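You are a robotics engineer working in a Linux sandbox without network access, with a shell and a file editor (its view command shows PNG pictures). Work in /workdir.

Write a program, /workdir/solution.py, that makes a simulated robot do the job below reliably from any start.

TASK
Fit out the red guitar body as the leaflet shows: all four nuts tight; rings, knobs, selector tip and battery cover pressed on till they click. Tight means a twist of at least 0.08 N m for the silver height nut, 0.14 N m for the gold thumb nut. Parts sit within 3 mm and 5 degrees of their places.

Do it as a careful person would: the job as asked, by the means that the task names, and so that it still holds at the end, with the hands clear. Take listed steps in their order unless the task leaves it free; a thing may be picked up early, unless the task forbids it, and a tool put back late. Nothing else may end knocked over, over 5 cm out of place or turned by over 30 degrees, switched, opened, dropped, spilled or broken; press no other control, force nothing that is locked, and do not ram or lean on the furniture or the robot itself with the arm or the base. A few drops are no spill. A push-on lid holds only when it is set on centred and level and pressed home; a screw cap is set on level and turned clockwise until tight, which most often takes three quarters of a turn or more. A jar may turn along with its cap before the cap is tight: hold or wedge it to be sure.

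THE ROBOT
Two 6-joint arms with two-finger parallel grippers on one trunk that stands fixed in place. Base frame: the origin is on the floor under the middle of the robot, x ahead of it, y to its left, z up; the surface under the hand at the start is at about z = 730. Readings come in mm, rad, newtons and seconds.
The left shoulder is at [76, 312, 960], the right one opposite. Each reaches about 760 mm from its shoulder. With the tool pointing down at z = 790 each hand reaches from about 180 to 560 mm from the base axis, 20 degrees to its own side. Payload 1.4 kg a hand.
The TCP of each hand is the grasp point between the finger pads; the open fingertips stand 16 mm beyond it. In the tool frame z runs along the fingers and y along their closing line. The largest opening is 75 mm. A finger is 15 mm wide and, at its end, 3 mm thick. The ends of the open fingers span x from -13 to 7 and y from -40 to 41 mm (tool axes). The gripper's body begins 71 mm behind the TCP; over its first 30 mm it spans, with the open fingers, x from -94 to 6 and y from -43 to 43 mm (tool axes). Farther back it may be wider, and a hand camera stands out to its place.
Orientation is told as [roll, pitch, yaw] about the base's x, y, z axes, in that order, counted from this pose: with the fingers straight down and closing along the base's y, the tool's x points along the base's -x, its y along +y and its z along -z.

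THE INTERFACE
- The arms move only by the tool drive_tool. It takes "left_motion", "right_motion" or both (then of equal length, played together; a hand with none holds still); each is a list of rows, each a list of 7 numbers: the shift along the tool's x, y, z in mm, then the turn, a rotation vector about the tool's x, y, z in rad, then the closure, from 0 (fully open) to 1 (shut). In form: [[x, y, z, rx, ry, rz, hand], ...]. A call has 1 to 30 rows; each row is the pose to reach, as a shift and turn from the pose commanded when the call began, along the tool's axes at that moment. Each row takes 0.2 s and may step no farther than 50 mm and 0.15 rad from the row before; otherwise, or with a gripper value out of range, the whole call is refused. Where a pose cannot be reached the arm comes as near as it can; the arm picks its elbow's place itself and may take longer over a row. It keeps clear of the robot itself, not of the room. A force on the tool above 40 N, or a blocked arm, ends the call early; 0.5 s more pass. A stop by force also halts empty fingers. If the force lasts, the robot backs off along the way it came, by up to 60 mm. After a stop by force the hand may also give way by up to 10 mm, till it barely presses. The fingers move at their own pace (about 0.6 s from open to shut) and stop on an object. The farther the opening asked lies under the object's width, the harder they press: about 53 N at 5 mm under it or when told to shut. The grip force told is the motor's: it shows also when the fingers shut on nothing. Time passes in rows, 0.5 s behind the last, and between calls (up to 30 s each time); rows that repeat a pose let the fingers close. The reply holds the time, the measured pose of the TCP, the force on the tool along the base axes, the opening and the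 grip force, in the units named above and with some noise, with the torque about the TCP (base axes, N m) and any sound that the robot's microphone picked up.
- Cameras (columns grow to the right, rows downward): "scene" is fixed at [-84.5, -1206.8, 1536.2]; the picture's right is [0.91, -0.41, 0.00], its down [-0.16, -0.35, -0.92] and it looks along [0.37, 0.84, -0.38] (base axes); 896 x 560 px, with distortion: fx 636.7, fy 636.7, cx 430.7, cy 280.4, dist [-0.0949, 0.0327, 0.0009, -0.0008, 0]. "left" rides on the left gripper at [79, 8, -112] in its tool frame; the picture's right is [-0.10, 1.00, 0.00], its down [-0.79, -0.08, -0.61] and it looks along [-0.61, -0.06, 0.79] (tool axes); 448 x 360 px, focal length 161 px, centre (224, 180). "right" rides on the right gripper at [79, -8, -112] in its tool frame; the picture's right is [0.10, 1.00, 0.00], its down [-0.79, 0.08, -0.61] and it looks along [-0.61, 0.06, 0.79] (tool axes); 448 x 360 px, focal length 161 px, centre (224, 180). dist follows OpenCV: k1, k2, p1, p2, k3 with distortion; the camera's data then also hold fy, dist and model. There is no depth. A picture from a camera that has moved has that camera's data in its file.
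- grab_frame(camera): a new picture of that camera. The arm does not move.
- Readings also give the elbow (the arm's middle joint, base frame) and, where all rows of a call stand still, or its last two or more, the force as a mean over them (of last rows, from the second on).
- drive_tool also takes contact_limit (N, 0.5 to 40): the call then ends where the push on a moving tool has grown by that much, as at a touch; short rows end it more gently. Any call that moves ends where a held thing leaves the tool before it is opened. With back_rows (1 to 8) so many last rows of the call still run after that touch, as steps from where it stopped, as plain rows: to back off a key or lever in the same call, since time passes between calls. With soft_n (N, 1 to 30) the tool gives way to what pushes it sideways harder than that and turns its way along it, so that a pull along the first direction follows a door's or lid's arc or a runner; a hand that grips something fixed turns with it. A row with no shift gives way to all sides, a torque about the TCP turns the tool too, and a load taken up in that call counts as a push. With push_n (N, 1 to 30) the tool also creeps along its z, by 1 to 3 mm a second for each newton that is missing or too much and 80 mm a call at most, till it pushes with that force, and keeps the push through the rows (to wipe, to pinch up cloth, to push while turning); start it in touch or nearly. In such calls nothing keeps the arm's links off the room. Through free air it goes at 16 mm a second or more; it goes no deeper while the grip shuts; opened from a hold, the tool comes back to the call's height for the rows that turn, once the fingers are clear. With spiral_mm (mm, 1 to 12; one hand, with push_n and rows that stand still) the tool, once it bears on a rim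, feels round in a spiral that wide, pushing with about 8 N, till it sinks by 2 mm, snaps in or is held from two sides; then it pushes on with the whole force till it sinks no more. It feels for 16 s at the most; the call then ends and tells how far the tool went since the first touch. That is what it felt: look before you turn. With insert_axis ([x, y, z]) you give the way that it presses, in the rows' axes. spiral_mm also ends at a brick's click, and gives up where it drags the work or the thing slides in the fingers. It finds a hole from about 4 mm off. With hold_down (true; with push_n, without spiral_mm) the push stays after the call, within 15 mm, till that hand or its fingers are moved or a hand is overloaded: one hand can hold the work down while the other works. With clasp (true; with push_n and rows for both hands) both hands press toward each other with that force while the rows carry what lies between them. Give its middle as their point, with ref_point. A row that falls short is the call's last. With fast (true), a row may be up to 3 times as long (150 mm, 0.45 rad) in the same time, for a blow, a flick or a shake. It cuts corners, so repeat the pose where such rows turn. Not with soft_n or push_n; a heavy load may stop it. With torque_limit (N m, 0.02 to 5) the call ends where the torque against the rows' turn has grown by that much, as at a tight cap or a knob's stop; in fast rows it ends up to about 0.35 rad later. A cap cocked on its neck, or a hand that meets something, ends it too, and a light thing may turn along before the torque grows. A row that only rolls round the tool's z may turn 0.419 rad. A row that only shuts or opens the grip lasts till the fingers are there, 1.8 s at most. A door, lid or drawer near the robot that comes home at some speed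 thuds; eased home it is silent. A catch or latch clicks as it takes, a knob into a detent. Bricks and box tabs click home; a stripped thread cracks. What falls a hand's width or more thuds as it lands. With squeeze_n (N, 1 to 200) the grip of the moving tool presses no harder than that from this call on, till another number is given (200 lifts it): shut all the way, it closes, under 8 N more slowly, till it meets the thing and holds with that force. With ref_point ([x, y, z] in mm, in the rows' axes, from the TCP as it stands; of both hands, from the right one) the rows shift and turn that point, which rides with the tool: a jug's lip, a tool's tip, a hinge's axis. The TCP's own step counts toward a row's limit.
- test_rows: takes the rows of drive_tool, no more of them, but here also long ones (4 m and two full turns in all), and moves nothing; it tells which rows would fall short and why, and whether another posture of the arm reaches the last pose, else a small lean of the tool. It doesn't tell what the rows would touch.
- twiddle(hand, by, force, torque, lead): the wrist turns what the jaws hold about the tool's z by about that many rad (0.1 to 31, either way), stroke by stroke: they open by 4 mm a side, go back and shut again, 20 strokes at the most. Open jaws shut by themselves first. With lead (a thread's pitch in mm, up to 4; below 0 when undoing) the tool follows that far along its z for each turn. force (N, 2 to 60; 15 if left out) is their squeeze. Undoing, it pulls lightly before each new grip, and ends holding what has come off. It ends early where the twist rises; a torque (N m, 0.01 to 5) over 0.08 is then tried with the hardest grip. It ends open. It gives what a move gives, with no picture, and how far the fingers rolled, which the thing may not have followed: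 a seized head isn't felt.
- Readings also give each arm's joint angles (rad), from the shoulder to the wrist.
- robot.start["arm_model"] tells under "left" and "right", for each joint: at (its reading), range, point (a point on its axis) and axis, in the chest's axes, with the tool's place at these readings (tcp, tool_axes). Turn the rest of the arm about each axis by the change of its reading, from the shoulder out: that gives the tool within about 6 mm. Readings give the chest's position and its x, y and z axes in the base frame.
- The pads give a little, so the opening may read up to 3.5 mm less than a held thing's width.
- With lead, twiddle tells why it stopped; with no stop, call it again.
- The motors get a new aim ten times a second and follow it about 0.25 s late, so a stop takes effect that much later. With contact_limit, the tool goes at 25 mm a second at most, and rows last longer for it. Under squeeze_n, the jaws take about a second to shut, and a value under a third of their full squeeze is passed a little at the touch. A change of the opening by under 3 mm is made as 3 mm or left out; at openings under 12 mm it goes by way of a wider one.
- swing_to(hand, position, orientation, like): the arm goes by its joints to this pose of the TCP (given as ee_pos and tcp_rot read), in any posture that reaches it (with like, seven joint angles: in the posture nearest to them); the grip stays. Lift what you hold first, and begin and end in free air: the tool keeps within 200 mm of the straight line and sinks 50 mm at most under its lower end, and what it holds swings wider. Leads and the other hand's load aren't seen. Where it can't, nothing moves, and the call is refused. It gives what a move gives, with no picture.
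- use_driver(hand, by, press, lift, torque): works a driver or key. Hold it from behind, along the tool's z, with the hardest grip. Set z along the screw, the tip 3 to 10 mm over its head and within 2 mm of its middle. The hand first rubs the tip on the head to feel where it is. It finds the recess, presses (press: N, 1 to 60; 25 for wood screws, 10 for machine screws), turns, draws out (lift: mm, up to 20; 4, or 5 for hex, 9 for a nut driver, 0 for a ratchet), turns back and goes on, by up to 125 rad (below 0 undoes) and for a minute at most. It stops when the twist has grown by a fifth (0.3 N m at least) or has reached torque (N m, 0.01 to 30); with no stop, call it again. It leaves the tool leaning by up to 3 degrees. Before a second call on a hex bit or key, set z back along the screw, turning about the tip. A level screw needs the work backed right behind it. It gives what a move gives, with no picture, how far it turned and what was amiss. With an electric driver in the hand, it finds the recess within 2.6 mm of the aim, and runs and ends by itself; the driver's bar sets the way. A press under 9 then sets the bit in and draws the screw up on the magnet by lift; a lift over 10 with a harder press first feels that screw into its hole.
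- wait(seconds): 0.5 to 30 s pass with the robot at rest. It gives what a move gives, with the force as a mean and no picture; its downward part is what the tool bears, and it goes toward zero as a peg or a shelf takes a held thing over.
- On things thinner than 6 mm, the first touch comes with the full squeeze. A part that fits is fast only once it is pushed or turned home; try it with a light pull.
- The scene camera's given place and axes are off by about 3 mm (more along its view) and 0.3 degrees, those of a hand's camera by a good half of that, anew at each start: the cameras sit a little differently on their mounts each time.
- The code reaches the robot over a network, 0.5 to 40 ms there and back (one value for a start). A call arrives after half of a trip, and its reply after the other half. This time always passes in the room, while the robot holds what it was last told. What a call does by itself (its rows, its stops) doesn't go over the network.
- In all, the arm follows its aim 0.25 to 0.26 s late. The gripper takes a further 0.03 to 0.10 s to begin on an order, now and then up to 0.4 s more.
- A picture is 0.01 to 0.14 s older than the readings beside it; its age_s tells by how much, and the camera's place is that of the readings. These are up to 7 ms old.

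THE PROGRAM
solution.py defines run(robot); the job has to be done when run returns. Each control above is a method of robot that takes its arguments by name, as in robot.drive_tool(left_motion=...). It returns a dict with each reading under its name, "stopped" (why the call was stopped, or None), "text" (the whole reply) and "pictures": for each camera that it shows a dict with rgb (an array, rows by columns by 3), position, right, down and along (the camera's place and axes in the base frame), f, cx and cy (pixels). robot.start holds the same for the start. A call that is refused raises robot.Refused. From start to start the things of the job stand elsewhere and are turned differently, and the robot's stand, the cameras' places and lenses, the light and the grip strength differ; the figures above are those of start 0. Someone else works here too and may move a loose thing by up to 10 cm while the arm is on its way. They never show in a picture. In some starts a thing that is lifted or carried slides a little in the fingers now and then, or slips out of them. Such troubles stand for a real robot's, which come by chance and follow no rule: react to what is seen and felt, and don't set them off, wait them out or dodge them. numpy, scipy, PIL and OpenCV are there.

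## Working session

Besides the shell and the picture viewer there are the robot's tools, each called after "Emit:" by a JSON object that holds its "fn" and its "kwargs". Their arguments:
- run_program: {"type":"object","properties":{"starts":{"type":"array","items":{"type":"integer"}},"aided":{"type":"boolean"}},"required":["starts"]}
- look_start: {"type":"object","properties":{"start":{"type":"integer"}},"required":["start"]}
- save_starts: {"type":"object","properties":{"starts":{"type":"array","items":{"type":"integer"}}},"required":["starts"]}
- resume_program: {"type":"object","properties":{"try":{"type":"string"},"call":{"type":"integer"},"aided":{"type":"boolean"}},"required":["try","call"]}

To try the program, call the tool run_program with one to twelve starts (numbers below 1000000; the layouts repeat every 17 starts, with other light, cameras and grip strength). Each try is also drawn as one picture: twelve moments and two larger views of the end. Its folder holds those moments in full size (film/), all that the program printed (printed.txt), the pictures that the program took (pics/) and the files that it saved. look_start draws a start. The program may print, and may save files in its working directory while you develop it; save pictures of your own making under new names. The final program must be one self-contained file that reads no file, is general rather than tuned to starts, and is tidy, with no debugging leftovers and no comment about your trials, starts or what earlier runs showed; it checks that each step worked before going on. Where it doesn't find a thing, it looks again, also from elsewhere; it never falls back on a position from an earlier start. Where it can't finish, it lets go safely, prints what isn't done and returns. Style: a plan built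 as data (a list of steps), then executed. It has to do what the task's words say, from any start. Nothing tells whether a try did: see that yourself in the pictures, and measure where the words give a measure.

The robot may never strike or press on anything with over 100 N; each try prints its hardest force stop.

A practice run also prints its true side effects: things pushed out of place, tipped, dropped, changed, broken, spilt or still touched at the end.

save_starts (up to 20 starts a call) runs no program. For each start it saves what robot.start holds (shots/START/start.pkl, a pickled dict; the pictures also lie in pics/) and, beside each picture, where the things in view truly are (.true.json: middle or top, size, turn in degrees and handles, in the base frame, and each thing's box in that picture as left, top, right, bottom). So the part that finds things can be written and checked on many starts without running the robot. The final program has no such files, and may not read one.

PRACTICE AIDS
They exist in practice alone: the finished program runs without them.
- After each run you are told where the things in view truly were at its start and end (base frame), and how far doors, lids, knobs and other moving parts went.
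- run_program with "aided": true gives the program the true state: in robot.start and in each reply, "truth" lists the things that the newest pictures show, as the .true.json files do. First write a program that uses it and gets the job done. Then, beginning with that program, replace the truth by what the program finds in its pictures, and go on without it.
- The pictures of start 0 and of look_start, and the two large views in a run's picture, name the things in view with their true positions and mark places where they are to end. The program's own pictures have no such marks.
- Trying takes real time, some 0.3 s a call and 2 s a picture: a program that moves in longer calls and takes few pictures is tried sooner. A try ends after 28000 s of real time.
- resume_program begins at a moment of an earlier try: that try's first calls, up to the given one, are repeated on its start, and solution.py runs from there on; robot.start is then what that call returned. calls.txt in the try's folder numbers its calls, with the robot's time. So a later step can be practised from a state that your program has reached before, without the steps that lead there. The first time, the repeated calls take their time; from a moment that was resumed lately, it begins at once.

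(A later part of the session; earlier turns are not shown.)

```bash
cd /workdir && cat dev/45_hand.py dev/50_body.py
```

```text
# ---------------------------------------------------------------- driving a hand

SAFE_Z = 56.0  # over the body's top face, nothing of the job stands this high
PARKED = np.array([-0.75, 0.05, 1.75, 1.35, 1.57, 0.0])
SHAKE = np.array([1, 1, -1, 1, 1, 1])  # the joints swing so that they move the tool little
MILD = np.repeat([1.15, -1.05, 0.92, -0.8], 2)  # a shake's rows, in shares of the joints' friction
THOROUGH = np.repeat([1.35, -1.24, 1.13, -1.02, 0.91, -0.8], 2)
MOST_STRAIN = np.array([0.21, 0.125])  # how far (rad) the shoulder and the wrist can be strained before they stall
HAND_CORNERS = np.array([[x, y, z] for x, z in ((7, 16), (-6, 16), (-94, -71), (100, -100)) for y in (-40, 40)], float)


class Trouble(Exception):
    """A step did not go as it should."""


class Hand:
    """One arm with its gripper and camera. Poses are the true ones, in the guitar body's frame."""

    def __init__(self, robot, side):
        self.robot, self.side = robot, side
        self.geometry = Geometry(robot.start, side)
        self.chain = self.geometry.chain
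        self.opening, self.load = FULL_OPENING, None
        self.hold = self.grasp = None  # the load's pose in the tool's frame: as last seen, and as it was taken
        self.clicks, self.ground = 0, None
        self.bias = np.eye(4)  # what the last picture added to the pose that the geometry gives
        self.take(robot.start)
        self.aim, self.trim, self.backlash = self.q, np.zeros(6), 0.0

    def take(self, reply):
        self.reply = reply
        self.q = self.chain.inverse(read_pose(reply, self.side))
        self.width = reply[self.side + "_width"]
        self.listen(reply)

    def listen(self, reply):
        heard = str(reply.get("heard"))
        self.clicks += ("snap" in heard or "click" in heard) - ("pop" in heard)
        note(tag="text", text=extra(reply.get("text", "")))

    @property
    def lag(self):
        """How far each joint trails its command; for the first, to which side its play is taken up."""
        return np.r_[self.backlash, (self.aim - self.q)[1:]]

    @property
    def lead(self):
        """What has to be added to the joints' commands so that they rest where they should."""
        return self.trim - DROOP * self.chain.gravity(self.q) / STIFFNESS

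    @property
    def pose(self):
        return self.bias @ self.geometry.tool(self.q, self.lag)

    @property
    def shoulder(self):
        return apply(inv(self.geometry.body), self.chain.shoulder)

    def joints(self, goal):
        """The joint angles for a pose; at the end of the arm's reach the tool leans a little to get there."""
        axis = unit(cross(goal[:3, 3] - self.shoulder, Z))
        for lean in np.arange(0, 0.3, 0.005):
            q = self.geometry.joints(inv(self.bias) @ nudge(goal, np.r_[0, 0, 0, lean * axis]))
            if q[2] > 0.49 and self.chain.room(q) > -0.1:
                return np.clip(q, self.chain.low + 0.035, self.chain.high - 0.035)
        raise Trouble("a pose was out of reach")

    def play(self, path, **options):
        """Run through these joint angles, one a row. False if the robot stopped on the way."""
        closure = 1 - self.opening / FULL_OPENING
        for i in range(0, len(path), 24):
            back = inv(self.chain.forward(self.aim))
            steps = [back @ self.chain.forward(q) for q in path[i:i + 24]]
            rows = [[*T[:3, 3].tolist(), *rotvec(T[:3, :3]).tolist(), closure] for T in steps]
            self.take(self.robot.drive_tool(**{self.side + "_motion": rows}, **options))
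            self.aim = path[i + len(rows) - 1]
            self.backlash = np.interp(self.aim[0] - self.q[0], [-0.005, -0.003, 0.003, 0.005], [-0.006, 0, 0, 0.006])
            if self.reply["stopped"] or "out of reach" in self.reply["text"]:
                self.relax()
                return False
        return True

    def relax(self):
        """Command the pose that the hand is in, so that it presses on nothing."""
        self.aim, side = self.q, self.side
        with contextlib.suppress(self.robot.Refused):
            self.take(self.robot.swing_to(hand=side, position=self.reply[side + "_ee_pos"],
                                          orientation=self.reply[side + "_tcp_rot"],
                                          like=self.reply[side + "_joint angles"]))

    def grip(self, opening, **options):
        self.opening = float(np.clip(opening, 0, FULL_OPENING))
        return self.play([self.aim], **options)

    def paced(self, path, step=40.0, turn=0.11):
        """Commands that lead along a path of joint angles in spite of the friction, with a gentle start and end."""
        path = np.array([self.q, *path])
        poses = [self.chain.forward(q) for q in path]
        moves = np.array([twist_to(a, b) for a, b in zip(poses, poses[1:])])
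        cost = np.maximum(np.linalg.norm(moves[:, :3], axis=1) / step, np.linalg.norm(moves[:, 3:], axis=1) / turn)
        done = np.r_[0, np.cumsum(cost + 1e-6)]
        n = int(np.ceil(done[-1])) + 1
        share = np.cumsum(np.minimum(np.minimum(np.arange(n) + 0.5, n - 0.5 - np.arange(n)), 1))
        rows = np.array([np.interp(np.r_[0, share] / share[-1] * done[-1], done, column) for column in path.T]).T
        return [q + self.lead + self.chain.friction(q) * np.clip(move / 0.01, -1, 1)
                for q, move in zip(rows[1:], np.diff(rows, axis=0))]

    def line(self, start, goal, n=6):
        twist = twist_to(start, goal)
        return [self.joints(nudge(start, twist * t)) for t in np.linspace(0, 1, n + 1)[1:]]

    def lowest(self, T):
        points = HAND_CORNERS if self.load is None else np.vstack([HAND_CORNERS, apply(self.hold, self.load.kind.corners)])
        return apply(T, points)[:, 2].min()

    def headroom(self, T, floor=SAFE_Z):
        """How far the hand at this pose stays over a floor and over the things that stand fixed on the bench."""
        above = self.ground.clearance(self.geometry, T[None], self.opening)[1, 0] if self.ground else np.inf
        return min(self.lowest(T) - floor, above)

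    def travel(self, goal, rest=2):
        """Go through free air, high over the work; the goal is a pose or joint angles."""
        far = goal.ndim == 1 or np.linalg.norm(twist_to(self.pose, goal) * [1, 1, 0, 60, 60, 60]) > 30
        if far:
            self.bias = np.eye(4)
        end, path = goal if goal.ndim == 1 else self.joints(goal), []
        for q in np.linspace(self.q, end, 13 * far):
            T = self.geometry.tool(q)
            with contextlib.suppress(Trouble):
                path.append(q if self.headroom(T) > 0 else self.joints(raised(T, -self.headroom(T))))
        if not self.play(self.in_rows(self.paced(path + [end]) + [end + self.lead] * rest)):
            raise Trouble("the arm was stopped on its way")
        if far and rest:
            self.relax()

    def rise(self, height):
        self.glide(raised(self.pose, height), shake=(), step=8)

    def glide(self, goal, force=None, shake=MILD, step=5.0):
        """Go straight to a pose, leading each joint by its friction, and shake the joints to rest on it; gives the miss."""
        start = self.pose
        way = twist_to(start, goal)
        n = int(max(np.linalg.norm(way[:3]) / step, np.linalg.norm(way[3:]) / 0.06)) + 1
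        line = np.array([self.q, *self.line(start, goal, n)])
        friction = self.chain.friction(line[-1])
        path = list(line[1:] + friction * np.clip(np.diff(line, axis=0) * n / 0.002, -1, 1))
        path += [line[-1] + share * SHAKE * friction for share in (*shake, 0)] if len(shake) else path[-1:] * 2
        if not self.play(self.in_rows(np.array(path) + self.lead + (0 if force is None else self.strain(force)))):
            raise Trouble("the hand was stopped")
        return twist_to(goal, self.pose)

    def settle(self, goal, within=0.8):
        """Come to rest on a pose in free air, learning what the joints fall short by."""
        for slack in (1, 1.15, 1.3, 1.5, 2):
            miss = self.glide(goal, shake=THOROUGH, step=10)
            limit = 0.5 * self.chain.friction(self.q)
            self.trim = np.clip(self.trim + 0.2 * (self.joints(goal) - self.q), -limit, limit)
            if np.linalg.norm(miss[:3] * [1, 1, 0.4]) < slack * within:
                break

    def come_down(self, goal, height, within):
        """Go down to a pose from over it, anew if the hand misses it; gives the miss."""
        for attempt in range(4):
            if attempt or np.linalg.norm(twist_to(goal, self.pose) * [1, 1, 0, 40, 40, 40]) > 2 * within:
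                self.settle(raised(goal, height), within)
            miss = self.glide(goal)[:3]
            if np.linalg.norm(miss) > within + 0.5:
                miss = self.glide(goal, shake=1.15 * MILD)[:3]
            if np.linalg.norm(miss) < within + 1.5:
                break
        return miss

    def rates(self):
        """How the TCP moves with each joint."""
        return self.geometry.body[:3, :3].T @ self.chain.jacobian(self.q)[:3]

    def dip(self, depth):
        """Go down (or up) a little by the shoulder alone, which alone keeps its line in spite of the friction."""
        turn, aim = -depth / self.rates()[2, 1], self.aim.copy()
        aim[1] = (self.q + self.lead + np.sign(turn) * self.chain.friction(self.q))[1]
        if not self.play([aim + share * turn * np.eye(6)[1] for share in np.linspace(0, 1, int(abs(depth) / 2.5) + 2)]):
            raise Trouble("the hand was stopped")

    def over(self, goal, height):
        """The pose from which a dip by this height ends on the goal."""
        way = self.rates()[:, 1]
        return frame(goal[:3, 3] + way * height / way[2], goal[:3, :3])

    def circle(self, start, centre, turn, force=0.0):
        """Turn the tool about the upright line through the centre; gives the twist that it is left with."""
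        n = int(abs(turn) / 0.11) + 1
        line = np.array([self.joints(about(centre, t) @ start) for t in np.linspace(0, turn, n + 1)])
        friction = np.array([self.chain.friction(q) for q in line])
        path = line + friction * np.clip(np.gradient(line, axis=0) * n / abs(turn) / 0.04, -1, 1) + self.lead
        if force:
            path += [self.strain(-force * Z, apply(inv(start), centre), q) for q in line]
        if not self.play(self.in_rows([*path, path[-1]])):
            raise Trouble("the hand was stopped in a turn")
        return self.reply[self.side + "_wrist_torque"][2]

    def wiggle(self, force=2.0, size=3.0, rows=12):
        """Push down with the shoulder and the elbow, and stir the wrist so that the load slides into a hole."""
        strain, friction = self.strain(-force * Z), self.chain.friction(self.q)
        aim = self.q + self.lead + strain + friction * np.sign(strain) * [0, 1, 0, 0, 0, 0]
        turns = np.arange(rows) * np.pi / 2.5
        stir = size * np.sin(np.linspace(0.5, np.pi, rows))[:, None] ** 0.5 * 0.8 * friction
        stir *= np.c_[np.zeros((rows, 3)), np.cos(turns), np.sin(turns), 0.7 * np.cos(1.6 * turns)]
        self.play(self.in_rows(aim + stir))

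    def strain(self, force, point=None, q=None):
        """How far each joint's command has to lead so that a point of the tool pushes with this force."""
        q = self.q if q is None else q
        point = point if point is not None else np.zeros(3) if self.load is None else self.hold[:3, 3]
        jacobian = self.chain.jacobian(q, apply(self.chain.forward(q), point))[:3]
        return jacobian.T @ (self.geometry.body[:3, :3] @ force) / (1000 * STIFFNESS)

    def pushing(self, force, point):
        """The strain for a downward push, which leans toward the forearm as far as the weak wrist needs it."""
        straight, aside = self.strain(-force * Z, point), np.array([self.strain(way, point) for way in (X, Y)])
        excess = straight[3:5] - np.clip(straight[3:5], -MOST_STRAIN[1], MOST_STRAIN[1])
        strain = straight - np.linalg.solve(aside[:, 3:5].T, excess) @ aside
        return strain * min(1, MOST_STRAIN[0] / np.abs(strain[:3]).max())

    def press(self, most, point=None):
        """Push down harder and harder, up to this force or till there is a click, and ease off."""
        rest, last, clicks = self.q + self.lead, self.pushing(2, point), self.clicks
        for force in np.arange(14, most + 1, 6):
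            strain = self.pushing(force, point)
            if not self.play(self.in_rows([*(rest + np.linspace(last, strain, 5)[1:]), rest + strain, rest + strain])):
                say(f"    press {force} stopped {last_stop()}")
                return
            last = strain
            say(f"    press {force} {reading(self)} strain {strain * 100}")
            if self.clicks > clicks:
                break
        self.play(self.in_rows(rest + np.linspace(last, self.pushing(2, point), 6)[1:]))
        say(f"    eased {reading(self)}")

    def in_rows(self, path):
        """The path, with steps that are too long for a row cut up."""
        rows, last = [], self.aim
        for q in path:
            move = twist_to(self.chain.forward(last), self.chain.forward(q))
            n = int(max(np.linalg.norm(move[:3]) / 42, np.linalg.norm(move[3:]) / 0.13)) + 1
            rows += list(np.linspace(last, q, n + 1)[1:])
            last = q
        return rows

    def look(self):
        reply = self.robot.grab_frame(camera=self.side)
        picture = reply["pictures"][self.side]
        self.listen(reply)
        self.bias = np.eye(4)
        T = self.pose
        pieces = hand_pieces(self.width) + ([(self.load.kind.shape, self.hold)] if self.load else [])
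        view = View(picture, T @ self.geometry.mount, [(shape, T @ local) for shape, local in pieces])
        view.tool = T
        note(tag="view", view=view)
        return view

    def align(self, view, marks):
        """Put the hand and its picture into the frame of marks that were seen at this pose."""
        self.bias = inv(marks)
        view.move(self.bias)

    def gaze(self, target, distance, tilt, turn=0.0, lean=0.0):
        """The tool pose from which the camera sees the target clear of the fingers."""
        out = target - self.shoulder
        R = rot(np.arctan2(out[1], out[0]) * Z) @ rot(lean * X) @ rot(-tilt * Y) @ rot(turn * Z) @ DOWN
        return frame(target - R @ (self.geometry.mount[:3, 3] + distance * unit(np.array([-0.17, 0, 1]))), R)

    def reachable_gaze(self, target, distance, tilt=0.0, turn=0.0, lean=0.0, floor=SAFE_Z):
        """The gaze nearest to the one asked that the arm can take, or None."""
        for more in (0, 0.15, -0.15, 0.3, -0.3, 0.45, 0.6, 0.75, 0.9):
            for farther in (0, 25, 50, 80):
                T = self.gaze(target, distance + farther, tilt + more, turn, lean)
                if self.chain.room(self.geometry.rough_joints(T)) > 0.08 and self.headroom(T, floor) > 0:
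                    return T
        return None

    def sees(self, T, points):
        """Whether the camera at this tool pose sees these points past the body and the open fingers."""
        eye = apply(T, self.geometry.mount[:3, 3])
        screens = FIXTURES + [(shape, T @ local) for shape, local in hand_pieces(FULL_OPENING)]
        return not any(shape.blocks(apply(inv(pose), points), apply(inv(pose), eye)).any() for shape, pose in screens)

    def peek(self, gaze, target, n=150000):
        """The gaze, or if the body hides the target from there, a pose that is turned in any way and sees round it."""
        if self.sees(gaze, target[None]):
            return gaze
        R, mount = Rotation.from_quat(RANDOM.normal(size=(n, 4))).as_matrix(), self.geometry.mount
        rays = np.c_[RANDOM.uniform(-0.8, 0.8, (n, 2)), np.ones(n)]
        sights = RANDOM.uniform(150, 300, (n, 1)) * unit(rays)
        T = np.tile(np.eye(4), (n, 1, 1))
        T[:, :3, :3], T[:, :3, 3] = R, target - (R @ apply(mount, sights)[..., None])[..., 0]
        usable = (R[:, 2, 2] < -0.2) & (T[:, 2, 3] > SAFE_Z) & (self.chain.room(self.geometry.rough_joints(T)) > 0.08)
        order = np.argsort(np.linalg.norm(sights, axis=1) * np.linalg.norm(rays, axis=1) ** 0.5)
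        spots = target + np.array([0 * X, 25 * X, -25 * X])
        return next((T[i] for i in order[usable[order]][:2000] if self.sees(T[i], spots) and self.headroom(T[i], 10) > 30), gaze)


# ---------------------------------------------------------------- finding the guitar body


def spot_body(view):
    """The pose of the red body's outline in a picture, in the frame of the camera's pose."""
    cell, half = 4.0, 52
    rgb = view.pixels
    red = np.where((rgb[..., 0] > 1.7 * rgb[..., 1:].max(2)) & (rgb[..., 0] > 45), 1, -1).astype(np.float32)
    xs, ys = np.meshgrid(np.arange(50, 1000, cell), np.arange(-550, 550, cell))
    ground = np.stack([xs, ys, np.full_like(xs, BODY_Z)], -1)
    plan = sample(red, view.project(ground)[0]) * view.shows(ground.reshape(-1, 3)).reshape(xs.shape)
    best = (0, None)
    for yaw in np.arange(72) * np.pi / 36:
        outline = (OUTLINE @ rot(yaw * Z)[:2, :2].T / cell + half).round().astype(np.int32)
        stencil = cv2.polylines(np.zeros((2 * half + 1,) * 2, np.float32), [outline], True, -1, 9)
        match = cv2.matchTemplate(plan.astype(np.float32), cv2.fillPoly(stencil, [outline], 1), cv2.TM_CCORR)
        _, score, _, (i, j) = cv2.minMaxLoc(match)
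        if score / np.abs(stencil).sum() > best[0]:
            best = (score / np.abs(stencil).sum(), frame(ground[j + half, i + half], rot(yaw * Z)))
    return best[1] if best[0] > 0.3 else None


def learn_from(hand, view, marks, screens=FIXTURES, on_body=False):
    """Fit the board's marks or the body's to a picture, and let the arm learn from it.

    Gives the marks' pose, or None if they were not made out.
    """
    geometry = hand.geometry
    expected = geometry.marks(on_body)

    def fitted(stride, reaches, n=1):
        cov = geometry.doubt(hand.q, hand.lag, on_body=on_body) + spread([stride, stride, 0], [0, 0, stride / 300])
        steps = set(stride * np.arange(-n, n + 1))
        shifts = itertools.product(steps, steps, {-stride, 0, stride})
        starts = [frame([x, y, 0], rot(turn / 170 * Z)) @ expected for x, y, turn in shifts]
        return max((fit([view], marks, T, cov, reaches, expected, screens) for T in starts), key=lambda r: r.found)

    result = fitted(0 if geometry.lessons else 12, (8, 6, 4, 3, 2) if geometry.lessons < 10 else (5, 3, 2))
    if geometry.lessons and result.score < 0.5 and result.amount > 60:
        wider = fitted(7, (5, 3, 2), 2)
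        say(f"    wider {result.score:.2f} {wider.score:.2f} {wider.pose[:3, 3]}")
        if wider.score > result.score + 0.2:
            result = wider
            geometry.loosen(4, 2)
    note(tag="marks", score=result.score, amount=result.amount, pose=inv(expected) @ result.pose, play=on_body)
    if result.score < 0.5 or result.amount < (20 if geometry.lessons else 90):
        return None
    geometry.learn(hand.q, hand.lag, view.pose, result, on_body)
    change = hand.pose @ inv(view.tool)
    view.move(change)
    return change @ result.pose


def find_body(hand, marks):
    """Look for the body from one place after another, until its pockets are made out."""
    geometry = hand.geometry
    for x, y, distance in ((510, 0, 330), (510, 0, 260), (500, 150, 330), (500, -150, 330), (400, 0, 380), (620, 0, 380)):
        geometry.reset(frame([0, 0, BODY_Z]))
        goal = hand.reachable_gaze(np.array([x, y, 0.0]), distance, 0.3)
        if goal is None:
            continue
        hand.travel(goal, 4)
        view = hand.look()
        view.move(geometry.body)
        body = spot_body(view)
        if body is not None:
            geometry.reset(body)
            hand.travel(hand.reachable_gaze(np.array([-20.0, 0, 0]), 240, 0.3), 4)
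            if learn_from(hand, hand.look(), marks) is not None:
                return
    raise Trouble("the guitar body was not found")
```

```bash
cd /workdir && cat dev/55_plan.py
```

```text
# ---------------------------------------------------------------- planning grasps

PEGS = [(-180, 9), (-145, -121), (3, -98), (89, -115), (171, 102), (35, 100), (-122, 131)]
STANDS = [(247, -45, 16, 0), (322, -50, 8, 0)]  # x, y, radius, top
STOPS = [(330, 0), (350, 120), (350, -120), (400, 230), (400, -230), (430, 340), (430, -340)]  # in the base frame
NEAREST = 295.0  # nothing is set down nearer to the robot than this
EASY_REACH = 560.0  # so far from a shoulder, a part can be taken however it is turned
MOVE_COST = 5.0
HOPELESS = 18.0  # a grasp that costs more is not tried
LEAST_ROOM = 4.5  # how far each finger has to stand off a part before it closes
GRAZE = 1.5  # how far a grasp may eat into the margins if there is no better one
NUT_ROOM = 6.0  # how far each finger stands off a nut between strokes


class Ground:
    """The height of whatever the hand must keep off, as a map, and the tool poses that have failed."""

    CELL, CORNER, SIZE = 1.5, np.array([-690.0, -480.0]), (920, 560)

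    def __init__(self, parts, failed=()):
        self.failed = failed
        self.map = np.full(self.SIZE[::-1], TABLE_Z - BODY_Z, np.float32)
        self.add(BOARD, BOARD_Z - BODY_Z)
        self.add(OUTLINE, 0)
        for body in (body for hollow in HOLLOWS for body in hollow.solids):
            self.add(body.corners[:, :2], body.corners[:, 2].min(), np.minimum)
        self.add_parts(part for part in parts if part.fitted)
        self.bearing = cv2.erode(self.map, np.ones((3, 3), np.uint8))
        self.add_parts(part for part in parts if not part.fitted)
        for a, b in zip(OUTLINE, np.roll(OUTLINE, -1, 0)):
            self.add(np.vstack([circle(2.5, *a, 8), circle(2.5, *b, 8)]), 0)
        for body in POSTS.solids:
            self.add(body.corners[:, :2], body.corners[:, 2].max())
        for x, y, r, top in [(x, y, 7.5, -13) for x, y in PEGS] + STANDS:
            self.add(circle(r, x, y), top)
        for y in range(LEAFLET_Y - 10, 300, 5):
            self.add(rectangle(2 * LEAFLET_X, 200, 0, y + 100), (y - LEAFLET_Y) * LEAFLET_SLOPE)
        self.maps = np.array([cv2.dilate(self.map, cv2.getStructuringElement(cv2.MORPH_ELLIPSE, (n, n))) + margin
                              for n, margin in ((5, 1.5), (3, 0.8), (13, 4.0), (7, 0.8))])

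    def cells(self, xy):
        return np.clip(((xy - self.CORNER) / self.CELL).round(), 0, np.subtract(self.SIZE, 1)).astype(np.int32)

    def add(self, points, top, merge=np.maximum):
        cells = cv2.convexHull(self.cells(points))[:, 0]
        (i, j), (k, m) = cells.min(0), cells.max(0) + 1
        window = self.map[j:m, i:k]
        inside = cv2.fillPoly(np.zeros(window.shape, np.uint8), [cells - [i, j]], 1) > 0
        window[inside] = merge(window[inside], top)

    def add_parts(self, parts):
        for part in parts:
            for body in part.kind.shape.solids:
                points = apply(part.pose, body.corners)
                self.add(points[:, :2], points[:, 2].max())

    def height(self, xy):
        cells = self.cells(xy)
        return self.map[cells[..., 1], cells[..., 0]]

    def floor(self, xy):
        """The height that surely bears a thing at these places."""
        cells = self.cells(xy)
        return self.bearing[cells[..., 1], cells[..., 0]]

    def clearance(self, geometry, poses, width):
        """How far each pose of a hand that is open so wide stays above everything: with scant and with ample margins."""
        points = hand_at(width, geometry.mount[1, 3]) @ poses[:, :3, :3].transpose(0, 2, 1) + poses[:, None, :3, 3]
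        i, j = self.cells(points[..., :2]).transpose(2, 0, 1)
        return np.array([(points[..., 2] - self.maps[HAND_TIP + ample, j, i]).min(1) for ample in (0, 2)])

    def opening(self, geometry, tool, width):
        """The widest useful opening round a part for which there is room."""
        widths = np.minimum(width + 2 * np.linspace(LEAST_ROOM, 9, 4), FULL_OPENING)
        above = np.minimum(self.clearance(geometry, np.array([tool] * len(widths)), widths)[0], 0)
        return widths[np.minimum.accumulate(above) >= above[0] - 0.3].max()

    def ways(self, points, shoulders):
        """For each cell, how far a thing with these points about its middle has to be slid to get to a shoulder."""
        n = int(np.abs(points[:, :2]).max() / self.CELL) + 1
        outline = cv2.convexHull((points[:, :2] / self.CELL + n).round().astype(np.int32))
        stencil = cv2.fillPoly(np.zeros((2 * n + 1,) * 2, np.uint8), [outline], 1)
        free = cv2.dilate(self.map, cv2.erode(stencil, None)) < points[:, 2].min() + 2
        xy = np.stack(np.meshgrid(*map(np.arange, self.SIZE)), -1) * self.CELL + self.CORNER
        way = np.minimum(np.min([np.linalg.norm(xy - shoulder[:2], axis=2) for shoulder in shoulders], 0), EASY_REACH)
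        reached = way < EASY_REACH
        for _ in range(600):
            way += self.CELL * ~reached
            reached |= cv2.dilate((reached & free).view(np.uint8), None) > 0
        return way

    def rests(self, kind, body, ups):
        """Poses with one of these axes up in which a part could be set down on the board, clear of all and near the robot."""
        room = cv2.distanceTransform((self.map == BOARD_Z - BODY_Z).astype(np.uint8), cv2.DIST_L2, 3) * self.CELL
        xy = np.stack(np.meshgrid(*[np.arange(0, n, 4) for n in self.SIZE]), -1).reshape(-1, 2) * self.CELL + self.CORNER
        ahead = apply(body, at_height(xy, 0))[:, :2]
        worth = np.where(ahead[:, 0] > NEAREST, 4 * np.minimum(room[::4, ::4].ravel(), kind.radius + 30), -np.inf)
        for i in {(worth - np.linalg.norm(ahead - anchor, axis=1)).argmax() for anchor in STOPS}:
            for up in ups:
                for yaw in np.arange(0, 2 / kind.turns, 1 / 8) * np.pi if up[2] else np.arange(8) * np.pi / 4:
                    pose = resting(kind, rot(yaw * Z) @ turn_onto(up, Z), np.r_[xy[i], BOARD_Z - BODY_Z])
                    cells = self.cells(apply(pose, kind.shape.edges[:, :3])[:, :2])
                    if room[cells[:, 1], cells[:, 0]].min() > 6:
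                        yield pose


def pose_costs(hand, ground, poses, width, drop=0.0, graze=GRAZE, spare=0.06, room=LEAST_ROOM, cant_limit=0.6):
    """What speaks against each tool pose (inf if it can't be taken), and how much higher it has to stay."""
    shape, T = poses.shape[:-2], poses.reshape(-1, 4, 4)
    width = np.broadcast_to(width, shape).ravel()
    cost, lift = np.full(len(T), np.inf), np.zeros(len(T))
    cant, tilt = np.abs(T[:, 2, 1]), np.arccos(np.clip(-T[:, 2, 2], -1, 1))
    i = np.flatnonzero((cant < cant_limit) & (tilt < 1.25))
    q = np.array([hand.geometry.rough_joints(frame(z * Z) @ T[i]) for z in (0, 30)])
    slack = hand.chain.room(q).min(0)
    i, elbow, slack = i[slack > spare], q[0, slack > spare, 2], slack[slack > spare]
    openings = (width[i], np.minimum(width[i] + 2 * room, FULL_OPENING))
    scant, ample = np.min([ground.clearance(hand.geometry, T[i], w) for w in openings], 0)
    lift[i] = np.clip(-scant, 0, drop)
    short = np.maximum(-scant - drop, 0)
    total = 0.06 / np.minimum(slack, 0.3) + 1.5 * tilt[i] ** 2 + 6 * cant[i] ** 2 + 0.3 * lift[i] + 1.5 * short
    total += 5 * np.maximum(short - GRAZE, 0)
    total += 0.3 / (elbow - 0.3) ** 2  # a straight arm is hard to steer finely
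    total += 0.3 / (1 + np.maximum(scant, 0)) + 0.4 * np.clip(-ample - lift[i], 0, 4)
    for F in ground.failed:
        turned = (1 - np.abs(T[i, :3, 1] @ F[:3, 1])) / 0.1 + (1 - T[i, :3, 2] @ F[:3, 2]) / 0.03
        total += 4 * np.exp(-((T[i, :3, 3] - F[:3, 3]) ** 2).sum(1) / 20 ** 2 - turned)
    cost[i] = np.where(short <= graze, total, np.inf)
    return cost.reshape(shape), lift.reshape(shape)


def squared(kind, pose):
    """The same pose, but a round part is spun so that its y lies level."""
    if not kind.round or abs(pose[2, 2]) > 0.9999:
        return pose
    y = unit(cross(Z, pose[:3, 2]))
    return frame(pose[:3, 3], np.c_[cross(y, pose[:3, 2]), y, pose[:3, 2]])


def grasp_costs(hands, ground, kind, pose, **limits):
    """The cost of each hand's each grasp of a part at this pose, and the tool's pose for it."""
    g = kind.grasps
    T = (squared(kind, pose) @ kind.alike)[:, None] @ g.poses
    cost = np.array([pose_costs(hand, ground, T, g.width, **limits)[0] for hand in hands])
    return cost.min(1), T[cost.argmin(1), np.arange(len(g.cost))]


@dataclass
class Move:
    """One pick and place: the hand, the tool's pose at the part, the width of the hold, and where the part goes."""
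    hand: "Hand"
    tool: np.ndarray
    width: float
    target: np.ndarray
    final: bool


def plan_move(hands, ground, part, step, goal, taker=None, move_cost=MOVE_COST):
    """The first move of the cheapest way to bring a part to its goal, with stops on the board if need be."""
    kind, g = part.kind, part.kind.grasps
    take, tools = grasp_costs(hands, ground, kind, part.pose, graze=2 * GRAZE)
    take = np.where(take < HOPELESS, take + g.cost, np.inf) + [[0 if taker in (None, hand) else 2] for hand in hands]
    leaning = np.arccos(np.clip(np.abs(g.poses[:, 2, 2]) if kind.two_sided else -g.poses[:, 2, 2], -1, 1))
    there = grasp_costs(hands, ground, kind, goal, drop=step.drop, graze=0.2)[0]
    onward = np.where(g.final, 1.5 * there + g.cost + (18 if step.clicks else 9) * leaning ** 2, np.inf)
    ways = [(take + onward + (0 if part.upright else np.inf), None)]
    stops = []
    if np.isfinite(take.min()) and ways[0][0].min() > move_cost + 3:
        for pose in ground.rests(kind, hands[0].geometry.body, kind.rests):
            cost = grasp_costs(hands, ground, kind, pose)[0]
            aslant = np.min([cost[:, like] + 0.4 * abs(slant) for slant, like in kind.toppled.items()], 0)
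            stops.append((pose, cost + g.cost, aslant if pose[2, 2] > 0.9 else cost + 3))
        between = np.full_like(onward, np.inf)
        for _ in range(4 if stops else 0):
            totals = np.array([put + (again + (np.minimum(onward, between) if pose[2, 2] > 0.9 else between)).min()
                               for pose, again, put in stops]) + move_cost
            between = totals.min(0)
            ways.append((take + between, totals.argmin(0)))
    cost, which = min(ways, key=lambda way: way[0].min())
    say(f"    plan {cost.min():.1f} take {take.min():.1f} onward {onward.min():.1f} stops {len(stops)}")
    if not np.isfinite(cost.min()):
        return None
    h, j = np.unravel_index(cost.argmin(), cost.shape)
    return Move(hands[h], tools[h, j], g.width[j], goal if which is None else stops[which[h, j]][0], which is None)


def plan_stroke(hands, ground, nut):
    """The hand, the tool's first pose and the angle of the best stroke that turns a nut clockwise."""
    g, best = nut.kind.grasps, (np.inf, None)
    tools = (nut.seat @ nut.kind.alike[:ROUND])[::-1, None] @ g.poses
    for hand in hands:
        worst = cost = pose_costs(hand, ground, tools, g.width, graze=0.2, spare=0.08, room=NUT_ROOM)[0]
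        for steps in range(1, ROUND // 2 + 1):
            worst = np.maximum(worst, np.roll(cost, -steps, 0))
            total = worst + 1.5 * g.cost + 12 / steps
            if total.min() < best[0]:
                best = (total.min(), (hand, tools[np.unravel_index(total.argmin(), total.shape)], 2 * np.pi * steps / ROUND))
    return best[1]


def top_of(part, side=np.zeros(3)):
    """A point on a part's top face, as near to its middle (shifted to this side) as may be."""
    points, normals = apply(part.pose, part.kind.skin), unit(part.kind.facing) @ part.pose[2, :3]
    points = points[normals > normals.max() - 0.1]
    points = points[part.kind.shape.gap(apply(inv(part.pose), points + 6 * Z)) > 3]
    far = np.linalg.norm((points - part.place - side)[:, :2], axis=1)
    first = points[(far - 0.5 * points[:, 2]).argmin()]
    return points[np.linalg.norm(points - first, axis=1) < 6].mean(0)


def plan_touch(hands, ground, point, shift=np.zeros(3)):
    """The cost, the hand and the tool's pose with which shut fingers best touch a point and follow it by a shift."""
    best, tips = (np.inf, None, None), np.array([[-7.5, 0, 16], [0, 0, 16], [7, 0, 16]])
    way = np.array([frame(shift * share + Z) for share in np.linspace(0, 1, 5 if shift.any() else 1)])

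    def costs(hand, tools, graze):
        return pose_costs(hand, ground, way[:, None] @ tools, 0.0, graze=graze, spare=0.01, room=0, cant_limit=0.9)[0].max(0)

    for hand in hands:
        tools = frame(R=DOWN)[None]
        for size, n in ((2.0, 3000), (0.25, 400), (0.1, 300), (0.04, 200)):
            tools = tools[np.arange(n) % len(tools)]
            R = Rotation.from_rotvec(RANDOM.normal(size=(n, 3)) * size * (np.arange(n) >= 10)[:, None]).as_matrix() @ tools[:, :3, :3]
            tip = tips[(R[:, 2] @ tips.T + [0.5, 0, 0.5]).argmin(1)]
            tools[:, :3, :3], tools[:, :3, 3] = R, point - (R @ tip[..., None])[..., 0]
            tools = tools[np.argsort(costs(hand, tools, 40))[:10]]
        cost = costs(hand, tools, 2 * GRAZE)
        best = min(best, (cost.min(), hand, tools[cost.argmin()]), key=lambda entry: entry[0])
    return best


def plan_slide(hands, ground, part):
    """The shift, the hand and the tool's pose with which to slide a part that can't be taken where it lies; or None."""
    skin, heights = apply(part.pose, part.kind.skin), cv2.erode(ground.map, np.ones((3, 3), np.uint8))
    way_left, options, best = ground.ways(skin - part.place * [1, 1, 0], [hand.shoulder for hand in hands]), [], (np.inf, None)
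    for length, heading in itertools.product((6, 11, 20, 40, 70, 150), np.arange(12) * np.pi / 6):
        shift = length * rot(heading * Z) @ X
        swept, end = skin + np.linspace(0, 1, 12)[1:, None, None] * shift, part.place + shift
        brink = min((end[:2] - TABLE.min(0)).min(), (TABLE.max(0) - end[:2]).min())
        if brink > 12 and (heights[tuple(ground.cells(swept[..., :2]).T[::-1])].T < swept[..., 2] + 2).all():
            take = (grasp_costs(hands, ground, part.kind, frame(shift) @ part.pose)[0] + part.kind.grasps.cost).min()
            options.append((min(take, 10 + way_left[tuple(ground.cells(end[:2])[::-1])] / 15) + length / 60 + 40 / brink, shift))
    for cost, shift in sorted(options, key=lambda option: option[0]):
        for side in (0 * X, part.kind.radius * unit(shift)):
            if cost < best[0]:
                effort, hand, tool = plan_touch(hands, ground, top_of(part, side), shift)
                best = min(best, (cost + effort + 2 * side.any(), (shift, hand, tool)), key=lambda entry: entry[0])
    return best[1]
```

```bash
cd /workdir && cat dev/60_see.py dev/80_job.py
```

```text
# ---------------------------------------------------------------- recognising and locating the parts

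NET_WIDTHS = (20, 32, 40, 40)
NET_DOWN, NET_UP = (1, 2, 2, 1), (0, 1, 1)  # the residual layers at each level


def recognise(rgb):
    """Label a picture at half its size with a small U-shaped convolutional net.

    The channels are the chance of each kind of part, that of any part, and how far up
    its own axis (0 to 1) the part's visible surface is.
    """
    stream = io.BytesIO(zlib.decompress(base64.b85decode("".join(NET_WEIGHTS.split()))))

    def layer(x, n, size=1):
        scale, bias = np.frombuffer(stream.read(4 * n), "<f2").reshape(2, n).astype(np.float32)
        weights = np.frombuffer(stream.read(size * size * x.shape[2] * n), np.int8).reshape(size, size, -1, n) * scale
        padded = np.pad(x, [(size // 2,) * 2] * 2 + [(0, 0)])
        return bias + sum(padded[i:i + len(x), j:j + x.shape[1]] @ weights[i, j] for i, j in np.ndindex(size, size))

    def residual(x, times):
        for _ in range(times):
            x = x + np.maximum(layer(x, x.shape[2], 3), 0)
        return x

    x = np.sqrt(np.pad(rgb, [(0, -n % 16) for n in rgb.shape[:2]] + [(0, 0)], "edge") / np.float32(255)) * 4 - 2.4
    levels = []
    for n, times in zip(NET_WIDTHS, NET_DOWN):
        x = np.concatenate([x[i::2, j::2] for i, j in np.ndindex(2, 2)], 2)
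        x = residual(np.maximum(layer(x, n, 1 if levels else 3), 0), times)
        levels.append(x)
    for skip, times in zip(levels[-2::-1], NET_UP):
        x = residual(skip + layer(x, skip.shape[2]).repeat(2, 0).repeat(2, 1), times)
    x = layer(x, len(KINDS) + 2)[:rgb.shape[0] // 2, :rgb.shape[1] // 2]
    odds = np.exp(x[..., :-1] - x[..., :-1].max(2, keepdims=True))
    chance = odds[..., 1:] / odds.sum(2, keepdims=True)
    return np.dstack([chance, chance.sum(2), x[..., -1]])


class Chart:
    """How strongly each kind of part has been seen on each spot of the bench; near and new pictures count most."""

    CELL = 4.0

    def __init__(self, ground, body):
        axes = [np.arange(a, a + n * ground.CELL, self.CELL) for a, n in zip(ground.CORNER, ground.SIZE)]
        self.xy = np.stack(np.meshgrid(*axes), -1)
        self.height = ground.height(self.xy)
        on_table = ((self.xy > TABLE.min(0)) & (self.xy < TABLE.max(0))).all(2)
        self.bench = on_table & (self.height < 1) & (self.xy @ body[0, :2] + body[0, 3] > TRUNK_CORNER[0] + 50)
        self.seen = np.zeros((*self.height.shape, len(KINDS)), np.float32)
        self.weight = np.zeros(self.height.shape, np.float32)

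    def add(self, view, screens):
        points = np.dstack([self.xy, self.height + 7])
        distance = np.linalg.norm(points - view.eye, axis=2)
        ok = self.bench & (distance < np.minimum(480, 2.8 * (view.eye[2] - self.height)))
        ok[ok] = view.shows(points[ok], 4, screens)
        weight = (200 / distance[ok]) ** 4
        self.weight[ok] = np.minimum(self.weight[ok], 0.6) + weight
        i, j = np.clip(view.project(points[ok])[0] / 2, 0, view.size / 2 - 1).astype(int).T
        self.seen[ok] += (weight / self.weight[ok])[:, None] * (view.labels[j, i, :len(KINDS)] - self.seen[ok])

    def forget(self, kind, place, radius):
        near = np.linalg.norm(self.xy - place[:2], axis=2) < radius
        self.seen[near, KINDS.index(kind)], self.weight[near] = 0, np.minimum(self.weight[near], 0.1)

    def expect(self, part):
        """Enter a part that has just been set down."""
        near = np.linalg.norm(self.xy - part.place[:2], axis=2) < np.sqrt(part.kind.area / np.pi)
        self.seen[near], self.weight[near] = np.eye(len(KINDS))[KINDS.index(part.kind)], 0.6

    def spots(self, kind, taken, n):
        """The n likeliest places of this kind, away from those that are taken."""
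        sigma = 0.5 * kind.radius + 3
        mass = cv2.GaussianBlur(self.seen[..., KINDS.index(kind)], (0, 0), sigma / self.CELL)
        mass *= 2 * np.pi * (sigma ** 2 + 0.25 * kind.radius ** 2) / kind.area
        found = []
        for i in range(len(taken) + n):
            peak = np.unravel_index(mass.argmax(), mass.shape)
            spot = taken[i][:2] if i < len(taken) else self.xy[peak]
            if i >= len(taken) and mass[peak] > 0.1:
                found.append(np.r_[spot, self.height[peak]])
            mass[np.linalg.norm(self.xy - spot, axis=2) < kind.radius + 14] = 0
        return found


class Likeness:
    """How well a part at given poses matches some pictures: their labels (up to 1) and their edges (as much again)."""

    def __init__(self, kind, views, place):
        self.kind, self.looks = kind, []
        z = kind.skin[:, 2]
        self.level = (z - kind.bottom) / (kind.top - kind.bottom) if kind.gold is None else z > kind.gold
        for view in views:
            labels = view.labels
            own, other = labels[..., KINDS.index(kind)], labels[..., -2] - labels[..., KINDS.index(kind)]
            uv = np.stack(np.meshgrid(*[np.arange(0.5, n, 2) for n in view.size]), -1)
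            middle, depth = view.project(place)
            near = np.linalg.norm(uv - middle, axis=2) < (1.5 * kind.radius + 30) * view.f / depth
            rays, clear = view.rays(uv[near]), np.zeros(own.shape, np.float32)
            beyond = view.eye + rays * ((place[2] + 1 - view.eye[2]) / np.minimum(rays[:, 2], -0.05))[:, None]
            clear[near] = view.shows(beyond, 0, FIXTURES[:1], kind.shape)
            gain = 2 * own + other - 1
            cue = (own * (not kind.two_sided), labels[..., -1]) if kind.gold is None else ((own + other) * clear, view.gold)
            labels = np.dstack([np.where(clear > 0, gain, 0.6 * np.maximum(gain, 0)), *cue, clear])
            self.looks.append((view, labels, np.linalg.norm(view.eye - place) ** -2))

    def __call__(self, R, p, blur=None):
        total = sum(weight * (self.filling(view, labels, R, p) + (self.edges(view, labels, R, p, blur) if blur else 0))
                    for view, labels, weight in self.looks)
        return total / sum(weight for _, _, weight in self.looks)

    def of(self, pose):
        return self(pose[None, :3, :3], pose[None, :3, 3], 0.5)[0]

    def filling(self, view, labels, R, p):
        kind = self.kind
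        points = kind.skin @ R.transpose(0, 2, 1) + p[:, None]
        area = np.maximum((unit(view.eye - p)[:, None] @ R)[:, 0] @ kind.facing.T, 0) / kind.area
        uv = view.project(points)[0]
        gain, trust, level, _ = sample(labels, uv / 2 - 0.25).transpose(2, 0, 1)
        area *= in_sight(view, points, uv)
        return (area * (gain - 1.2 * trust * np.abs(level - self.level))).sum(1)

    def edges(self, view, labels, R, p, blur):
        eye = ((view.eye - p)[:, None] @ R)[:, 0]
        e = self.kind.shape.edges
        seen = self.kind.edge_sights[(unit(eye) @ SIGHTS.T).argmax(1)]
        sight = unit(eye[:, None] - e[:, :3])
        f1, f2 = (sight * e[:, 6:9]).sum(-1), (sight * e[:, 9:12]).sum(-1)
        seen = seen & np.where(e[:, 12] > 0, f1 * f2 < 0, np.maximum(f1, f2) > 0.12)
        i, j = np.nonzero(seen)
        points = (R[i] @ e[j, :3, None])[..., 0] + p[i]
        uv = view.project(points)[0]
        along = view.project(points + 0.1 * (R[i] @ e[j, 3:6, None])[..., 0])[0] - uv
        weight = e[j, 13] * np.linalg.norm(along, axis=1) * in_sight(view, points, uv)
        weight *= sample_list(labels, uv / 2 - 0.25)[:, 3]
        xx, xy, yy = sample_list(view.slopes(blur), uv).T
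        dx, dy = unit(along).T
        step = np.maximum(xx * dy * dy - 2 * xy * dx * dy + yy * dx * dx - 0.5 * (xx * dx * dx + 2 * xy * dx * dy + yy * dy * dy), 0)
        found = np.sqrt(step)
        usual = self.kind.edge_length * view.f / np.linalg.norm(view.eye - p, axis=1) * 0.1
        return 2 * np.bincount(i, weight * (found - 0.3), len(R)) / usual


def gilding(kind, view, pose):
    """The share of a part's visible surface that has the colour of gold."""
    points = apply(pose, kind.skin)
    area = np.maximum(kind.facing @ (unit(view.eye - pose[:3, 3]) @ pose[:3, :3]), 0) * view.shows(points)
    return area @ sample_list(view.gold, view.project(points)[0] / 2 - 0.25)[:, 0] / (area.sum() + 1e-3)


def sample_list(image, uv):
    padded = np.pad(uv, [(0, -len(uv) % 256), (0, 0)])
    return sample(image, padded.reshape(-1, 256, 2)).reshape(len(padded), -1)[:len(uv)] if len(uv) else np.zeros((0, image.shape[2]))


def in_sight(view, points, uv):
    """Which of these points lie in the picture and not behind the board's edge."""
    share = np.clip((BOARD_Z - BODY_Z - points[..., 2:]) / (view.eye[2] - points[..., 2:]), 0, 1)
    crossing = points[..., :2] + share * (view.eye[:2] - points[..., :2])
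    behind = (share[..., 0] > 0.005) & ((crossing > BOARD.min(0)) & (crossing < BOARD.max(0))).all(-1)
    return ((uv > 0) & (uv < view.size)).all(-1) & ~behind


def evolve(value, R, p, shift, turn, blurs, size=60, along=False):
    """A random search for the pose of the highest value, from these poses, in ever smaller steps.

    shift and turn are the first steps' sizes along each axis, or their directions if along is set.
    """
    for i, blur in enumerate(blurs):
        best = np.argsort(-value(R, p, blur))[np.arange(size) % 5]
        step = RANDOM.normal(size=(size, 6)) * 0.72 ** i * (np.arange(size) >= 5)[:, None]
        step = step[:, [0, 0, 0, 3, 3, 3]] if along else step
        R, p = Rotation.from_rotvec(step[:, 3:] * turn).as_matrix() @ R[best], p[best] + step[:, :3] * shift
    values = value(R, p, blurs[-1])
    return frame(p[values.argmax()], R[values.argmax()])


def locate(kind, views, ground, spot, leaning=True):
    """The pose of a part near a spot that the pictures show best: flat, or leaning on something."""
    likeness = Likeness(kind, views, spot)
    feet = np.vstack([kind.corners, kind.skin[::3]])

    def gaps(R, p):
        points = feet @ R.transpose(0, 2, 1) + p[:, None]
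        return points[..., 2] - ground.floor(points[..., :2])

    def standing(R, p, blur):
        p[:, 2] -= gaps(R, p).min(1)
        return likeness(R, p, blur)

    def free(R, p, blur):
        gap = gaps(R, p)
        return likeness(R, p, blur) - 0.04 * np.maximum(gap.min(1), 0) + 0.4 * np.minimum(gap + 0.5, 0).mean(1)

    def rated(pose, unlikely=0.0):
        R, p = pose[None, :3, :3], pose[None, :3, 3]
        gap = gaps(R, p)[0]
        borne = apply(pose, feet[gap < max(gap.min(), 0) + 1.5])[:, :2].astype(np.float32)
        tipping = -cv2.pointPolygonTest(cv2.convexHull(borne), pose[:2, 3].tolist(), True)
        return free(R, p, 0.5)[0] - np.clip(0.03 * (tipping - 1), 0, 0.25) - unlikely, pose

    found = []
    for up in (up for up in kind.lies if up[2] >= 0 or not kind.plain):
        for quarter in range(1 if kind.round and abs(up[2]) == 1 else 2 if kind.turns == 2 else 4):
            R = np.array([rot(yaw * Z) @ turn_onto(up, Z) for yaw in (quarter + np.arange(200) / 200) * np.pi / 2])
            p = spot + RANDOM.normal(size=(len(R), 3)) * (5 + 0.1 * kind.radius)
            found.append(rated(evolve(standing, R, p, 3.0, 0.25 * Z, (None, None, None, 1.2, 1.2, 0.5, 0.5, 0.5))))
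    flat = sorted(found, key=lambda entry: -entry[0])
    for (_, pose), toward in itertools.product(flat[:2 * leaning], (X, Y, -X, -Y)):
        slant = RANDOM.uniform(0.3, 1.0, (300, 1)) ** (1 + kind.radius / 25)
        R = Rotation.from_rotvec(slant * (toward + RANDOM.normal(size=(300, 3)) * 0.3)).as_matrix() @ pose[:3, :3]
        pose = evolve(free, R, pose[:3, 3] + RANDOM.normal(size=(300, 3)) * 3, 2.0, 3.5 / kind.radius, (None, None, 1.2, 1.2, 1.2))
        pose = fit(views, kind.shape, pose, spread([2, 2, 1.2], 0.15), (3, 2, 2)).pose
        if min(angle(pose[:3, :3] @ up, Z) for up in kind.lies) * kind.radius > 2.5:
            found.append(rated(pose, 0.06))
    pose = max(found, key=lambda entry: entry[0])[1]
    if kind.turns > 1:
        return pose
    return max((pose, pose @ frame(R=rot(np.pi * Z))), key=lambda T: fit(views, kind.shape, T, spread(1, 0.015), (3, 2)).found)


# ---------------------------------------------------------------- the job


@dataclass(eq=False)
class Step:
    """One part of the leaflet, and how it goes on."""
    number: int  # of the leaflet's picture
    kind: Kind
    seat: tuple  # the part's middle when it is home
    entry: float  # how far over its seat, or its first thread, it meets the rim
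    drop: float = 0.0  # how far over its seat it may be let go
    thread: float = 0.0  # how far it is screwed down
    twist: float = 0.0  # and with how many N m at least
    clicks: float = 0.0  # the most force (N) with which it is pressed till it clicks
    on: Kind = None  # the fitted part that it goes onto and is lined up with
    covers: str = None  # the pocket that it hides

    def goal(self, base=None):
        """Where the part goes in; on a base, it follows that one's play."""
        pose = frame(np.add(self.seat, self.thread * Z))
        return pose if base is None else base.pose @ inv(base.seat) @ pose


PLAN = [
    Step(2, HEIGHT_NUT, (BRIDGE_X, BRIDGE_Y, 6), 14.5, drop=2, thread=5, twist=0.08),
    Step(2, HEIGHT_NUT, (BRIDGE_X, -BRIDGE_Y, 6), 14.5, drop=2, thread=5, twist=0.08),
    Step(2, TAILPIECE, (TAIL_X, 0, 9), 22.5, drop=6),
    Step(3, BRIDGE, (BRIDGE_X, 0, 15), 11.5, drop=4),
    Step(3, THUMB_NUT, (TAIL_X, TAIL_Y, 22), 3.2, thread=6, twist=0.14),
    Step(3, THUMB_NUT, (TAIL_X, -TAIL_Y, 22), 3.2, thread=6, twist=0.14),
    Step(4, SILVER_PICKUP, (PICKUP_X[0], 0, -1), 14, drop=6, covers="silver pickup"),
    Step(4, BLACK_PICKUP, (PICKUP_X[1], 0, -1), 14, drop=6, covers="black pickup"),
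    Step(5, RING, (PICKUP_X[0], 0, 4), 11.6, clicks=32, on=SILVER_PICKUP),
    Step(5, RING, (PICKUP_X[1], 0, 4), 11.6, clicks=32, on=BLACK_PICKUP),
    Step(6, BATTERY, (*BATTERY_AT, -14), 22.5, drop=16),
    Step(6, SELECTOR, (*SELECTOR_AT, 5), 16, drop=5, covers="selector"),
    Step(6, PLATE, (*PLATE_AT, 2), 14.5, drop=5, covers="plate"),
    Step(7, COVER, (BATTERY_AT[0] + 0.3, BATTERY_AT[1] + 0.7, 5), 4, clicks=26, covers="battery"),
    Step(7, TIP, (*SELECTOR_AT, 23.5), 11.5, clicks=26, on=SELECTOR),
    Step(7, KNOB, (PLATE_AT[0] + SHAFT_X, PLATE_AT[1], 15), 12, clicks=32, on=PLATE),
    Step(7, KNOB, (PLATE_AT[0] - SHAFT_X, PLATE_AT[1], 15), 12, clicks=32, on=PLATE),
]
TRIES = 8


def do_step(bench, step):
    """Carry one step out, with new tries after troubles."""
    part = None
    for tries_left in reversed(range(TRIES)):
        try:
            if part not in bench.parts or not part.fitted:
                part = bench.place(step)
            bench.make_sure(part, step)
            if step.thread:
                bench.tighten(part, step)
            bench.loosen(0.5, 1.0)
            return
        except Trouble as trouble:
            say(f"  TROUBLE {trouble} | {last_stop()}")
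            with contextlib.suppress(Trouble):
                bench.recover()
            if not tries_left:
                raise Trouble(f"at step {step.number} of the leaflet, {trouble}") from trouble


def run(robot):
    bench, left = Bench(robot), list(PLAN)
    try:
        bench.start_up()
        say(known_parts(bench))
        while left:
            do_step(bench, left[0])
            del left[0]
    except Trouble as trouble:
        print(f"Stopped: {trouble}.")
    for hand in sorted(bench.hands, key=lambda hand: hand is not bench.busy):
        with contextlib.suppress(Trouble):
            hand.travel(PARKED)
    print("Not done: " + ", ".join(step.kind.name for step in left) if left else "The guitar is fitted out.")
```

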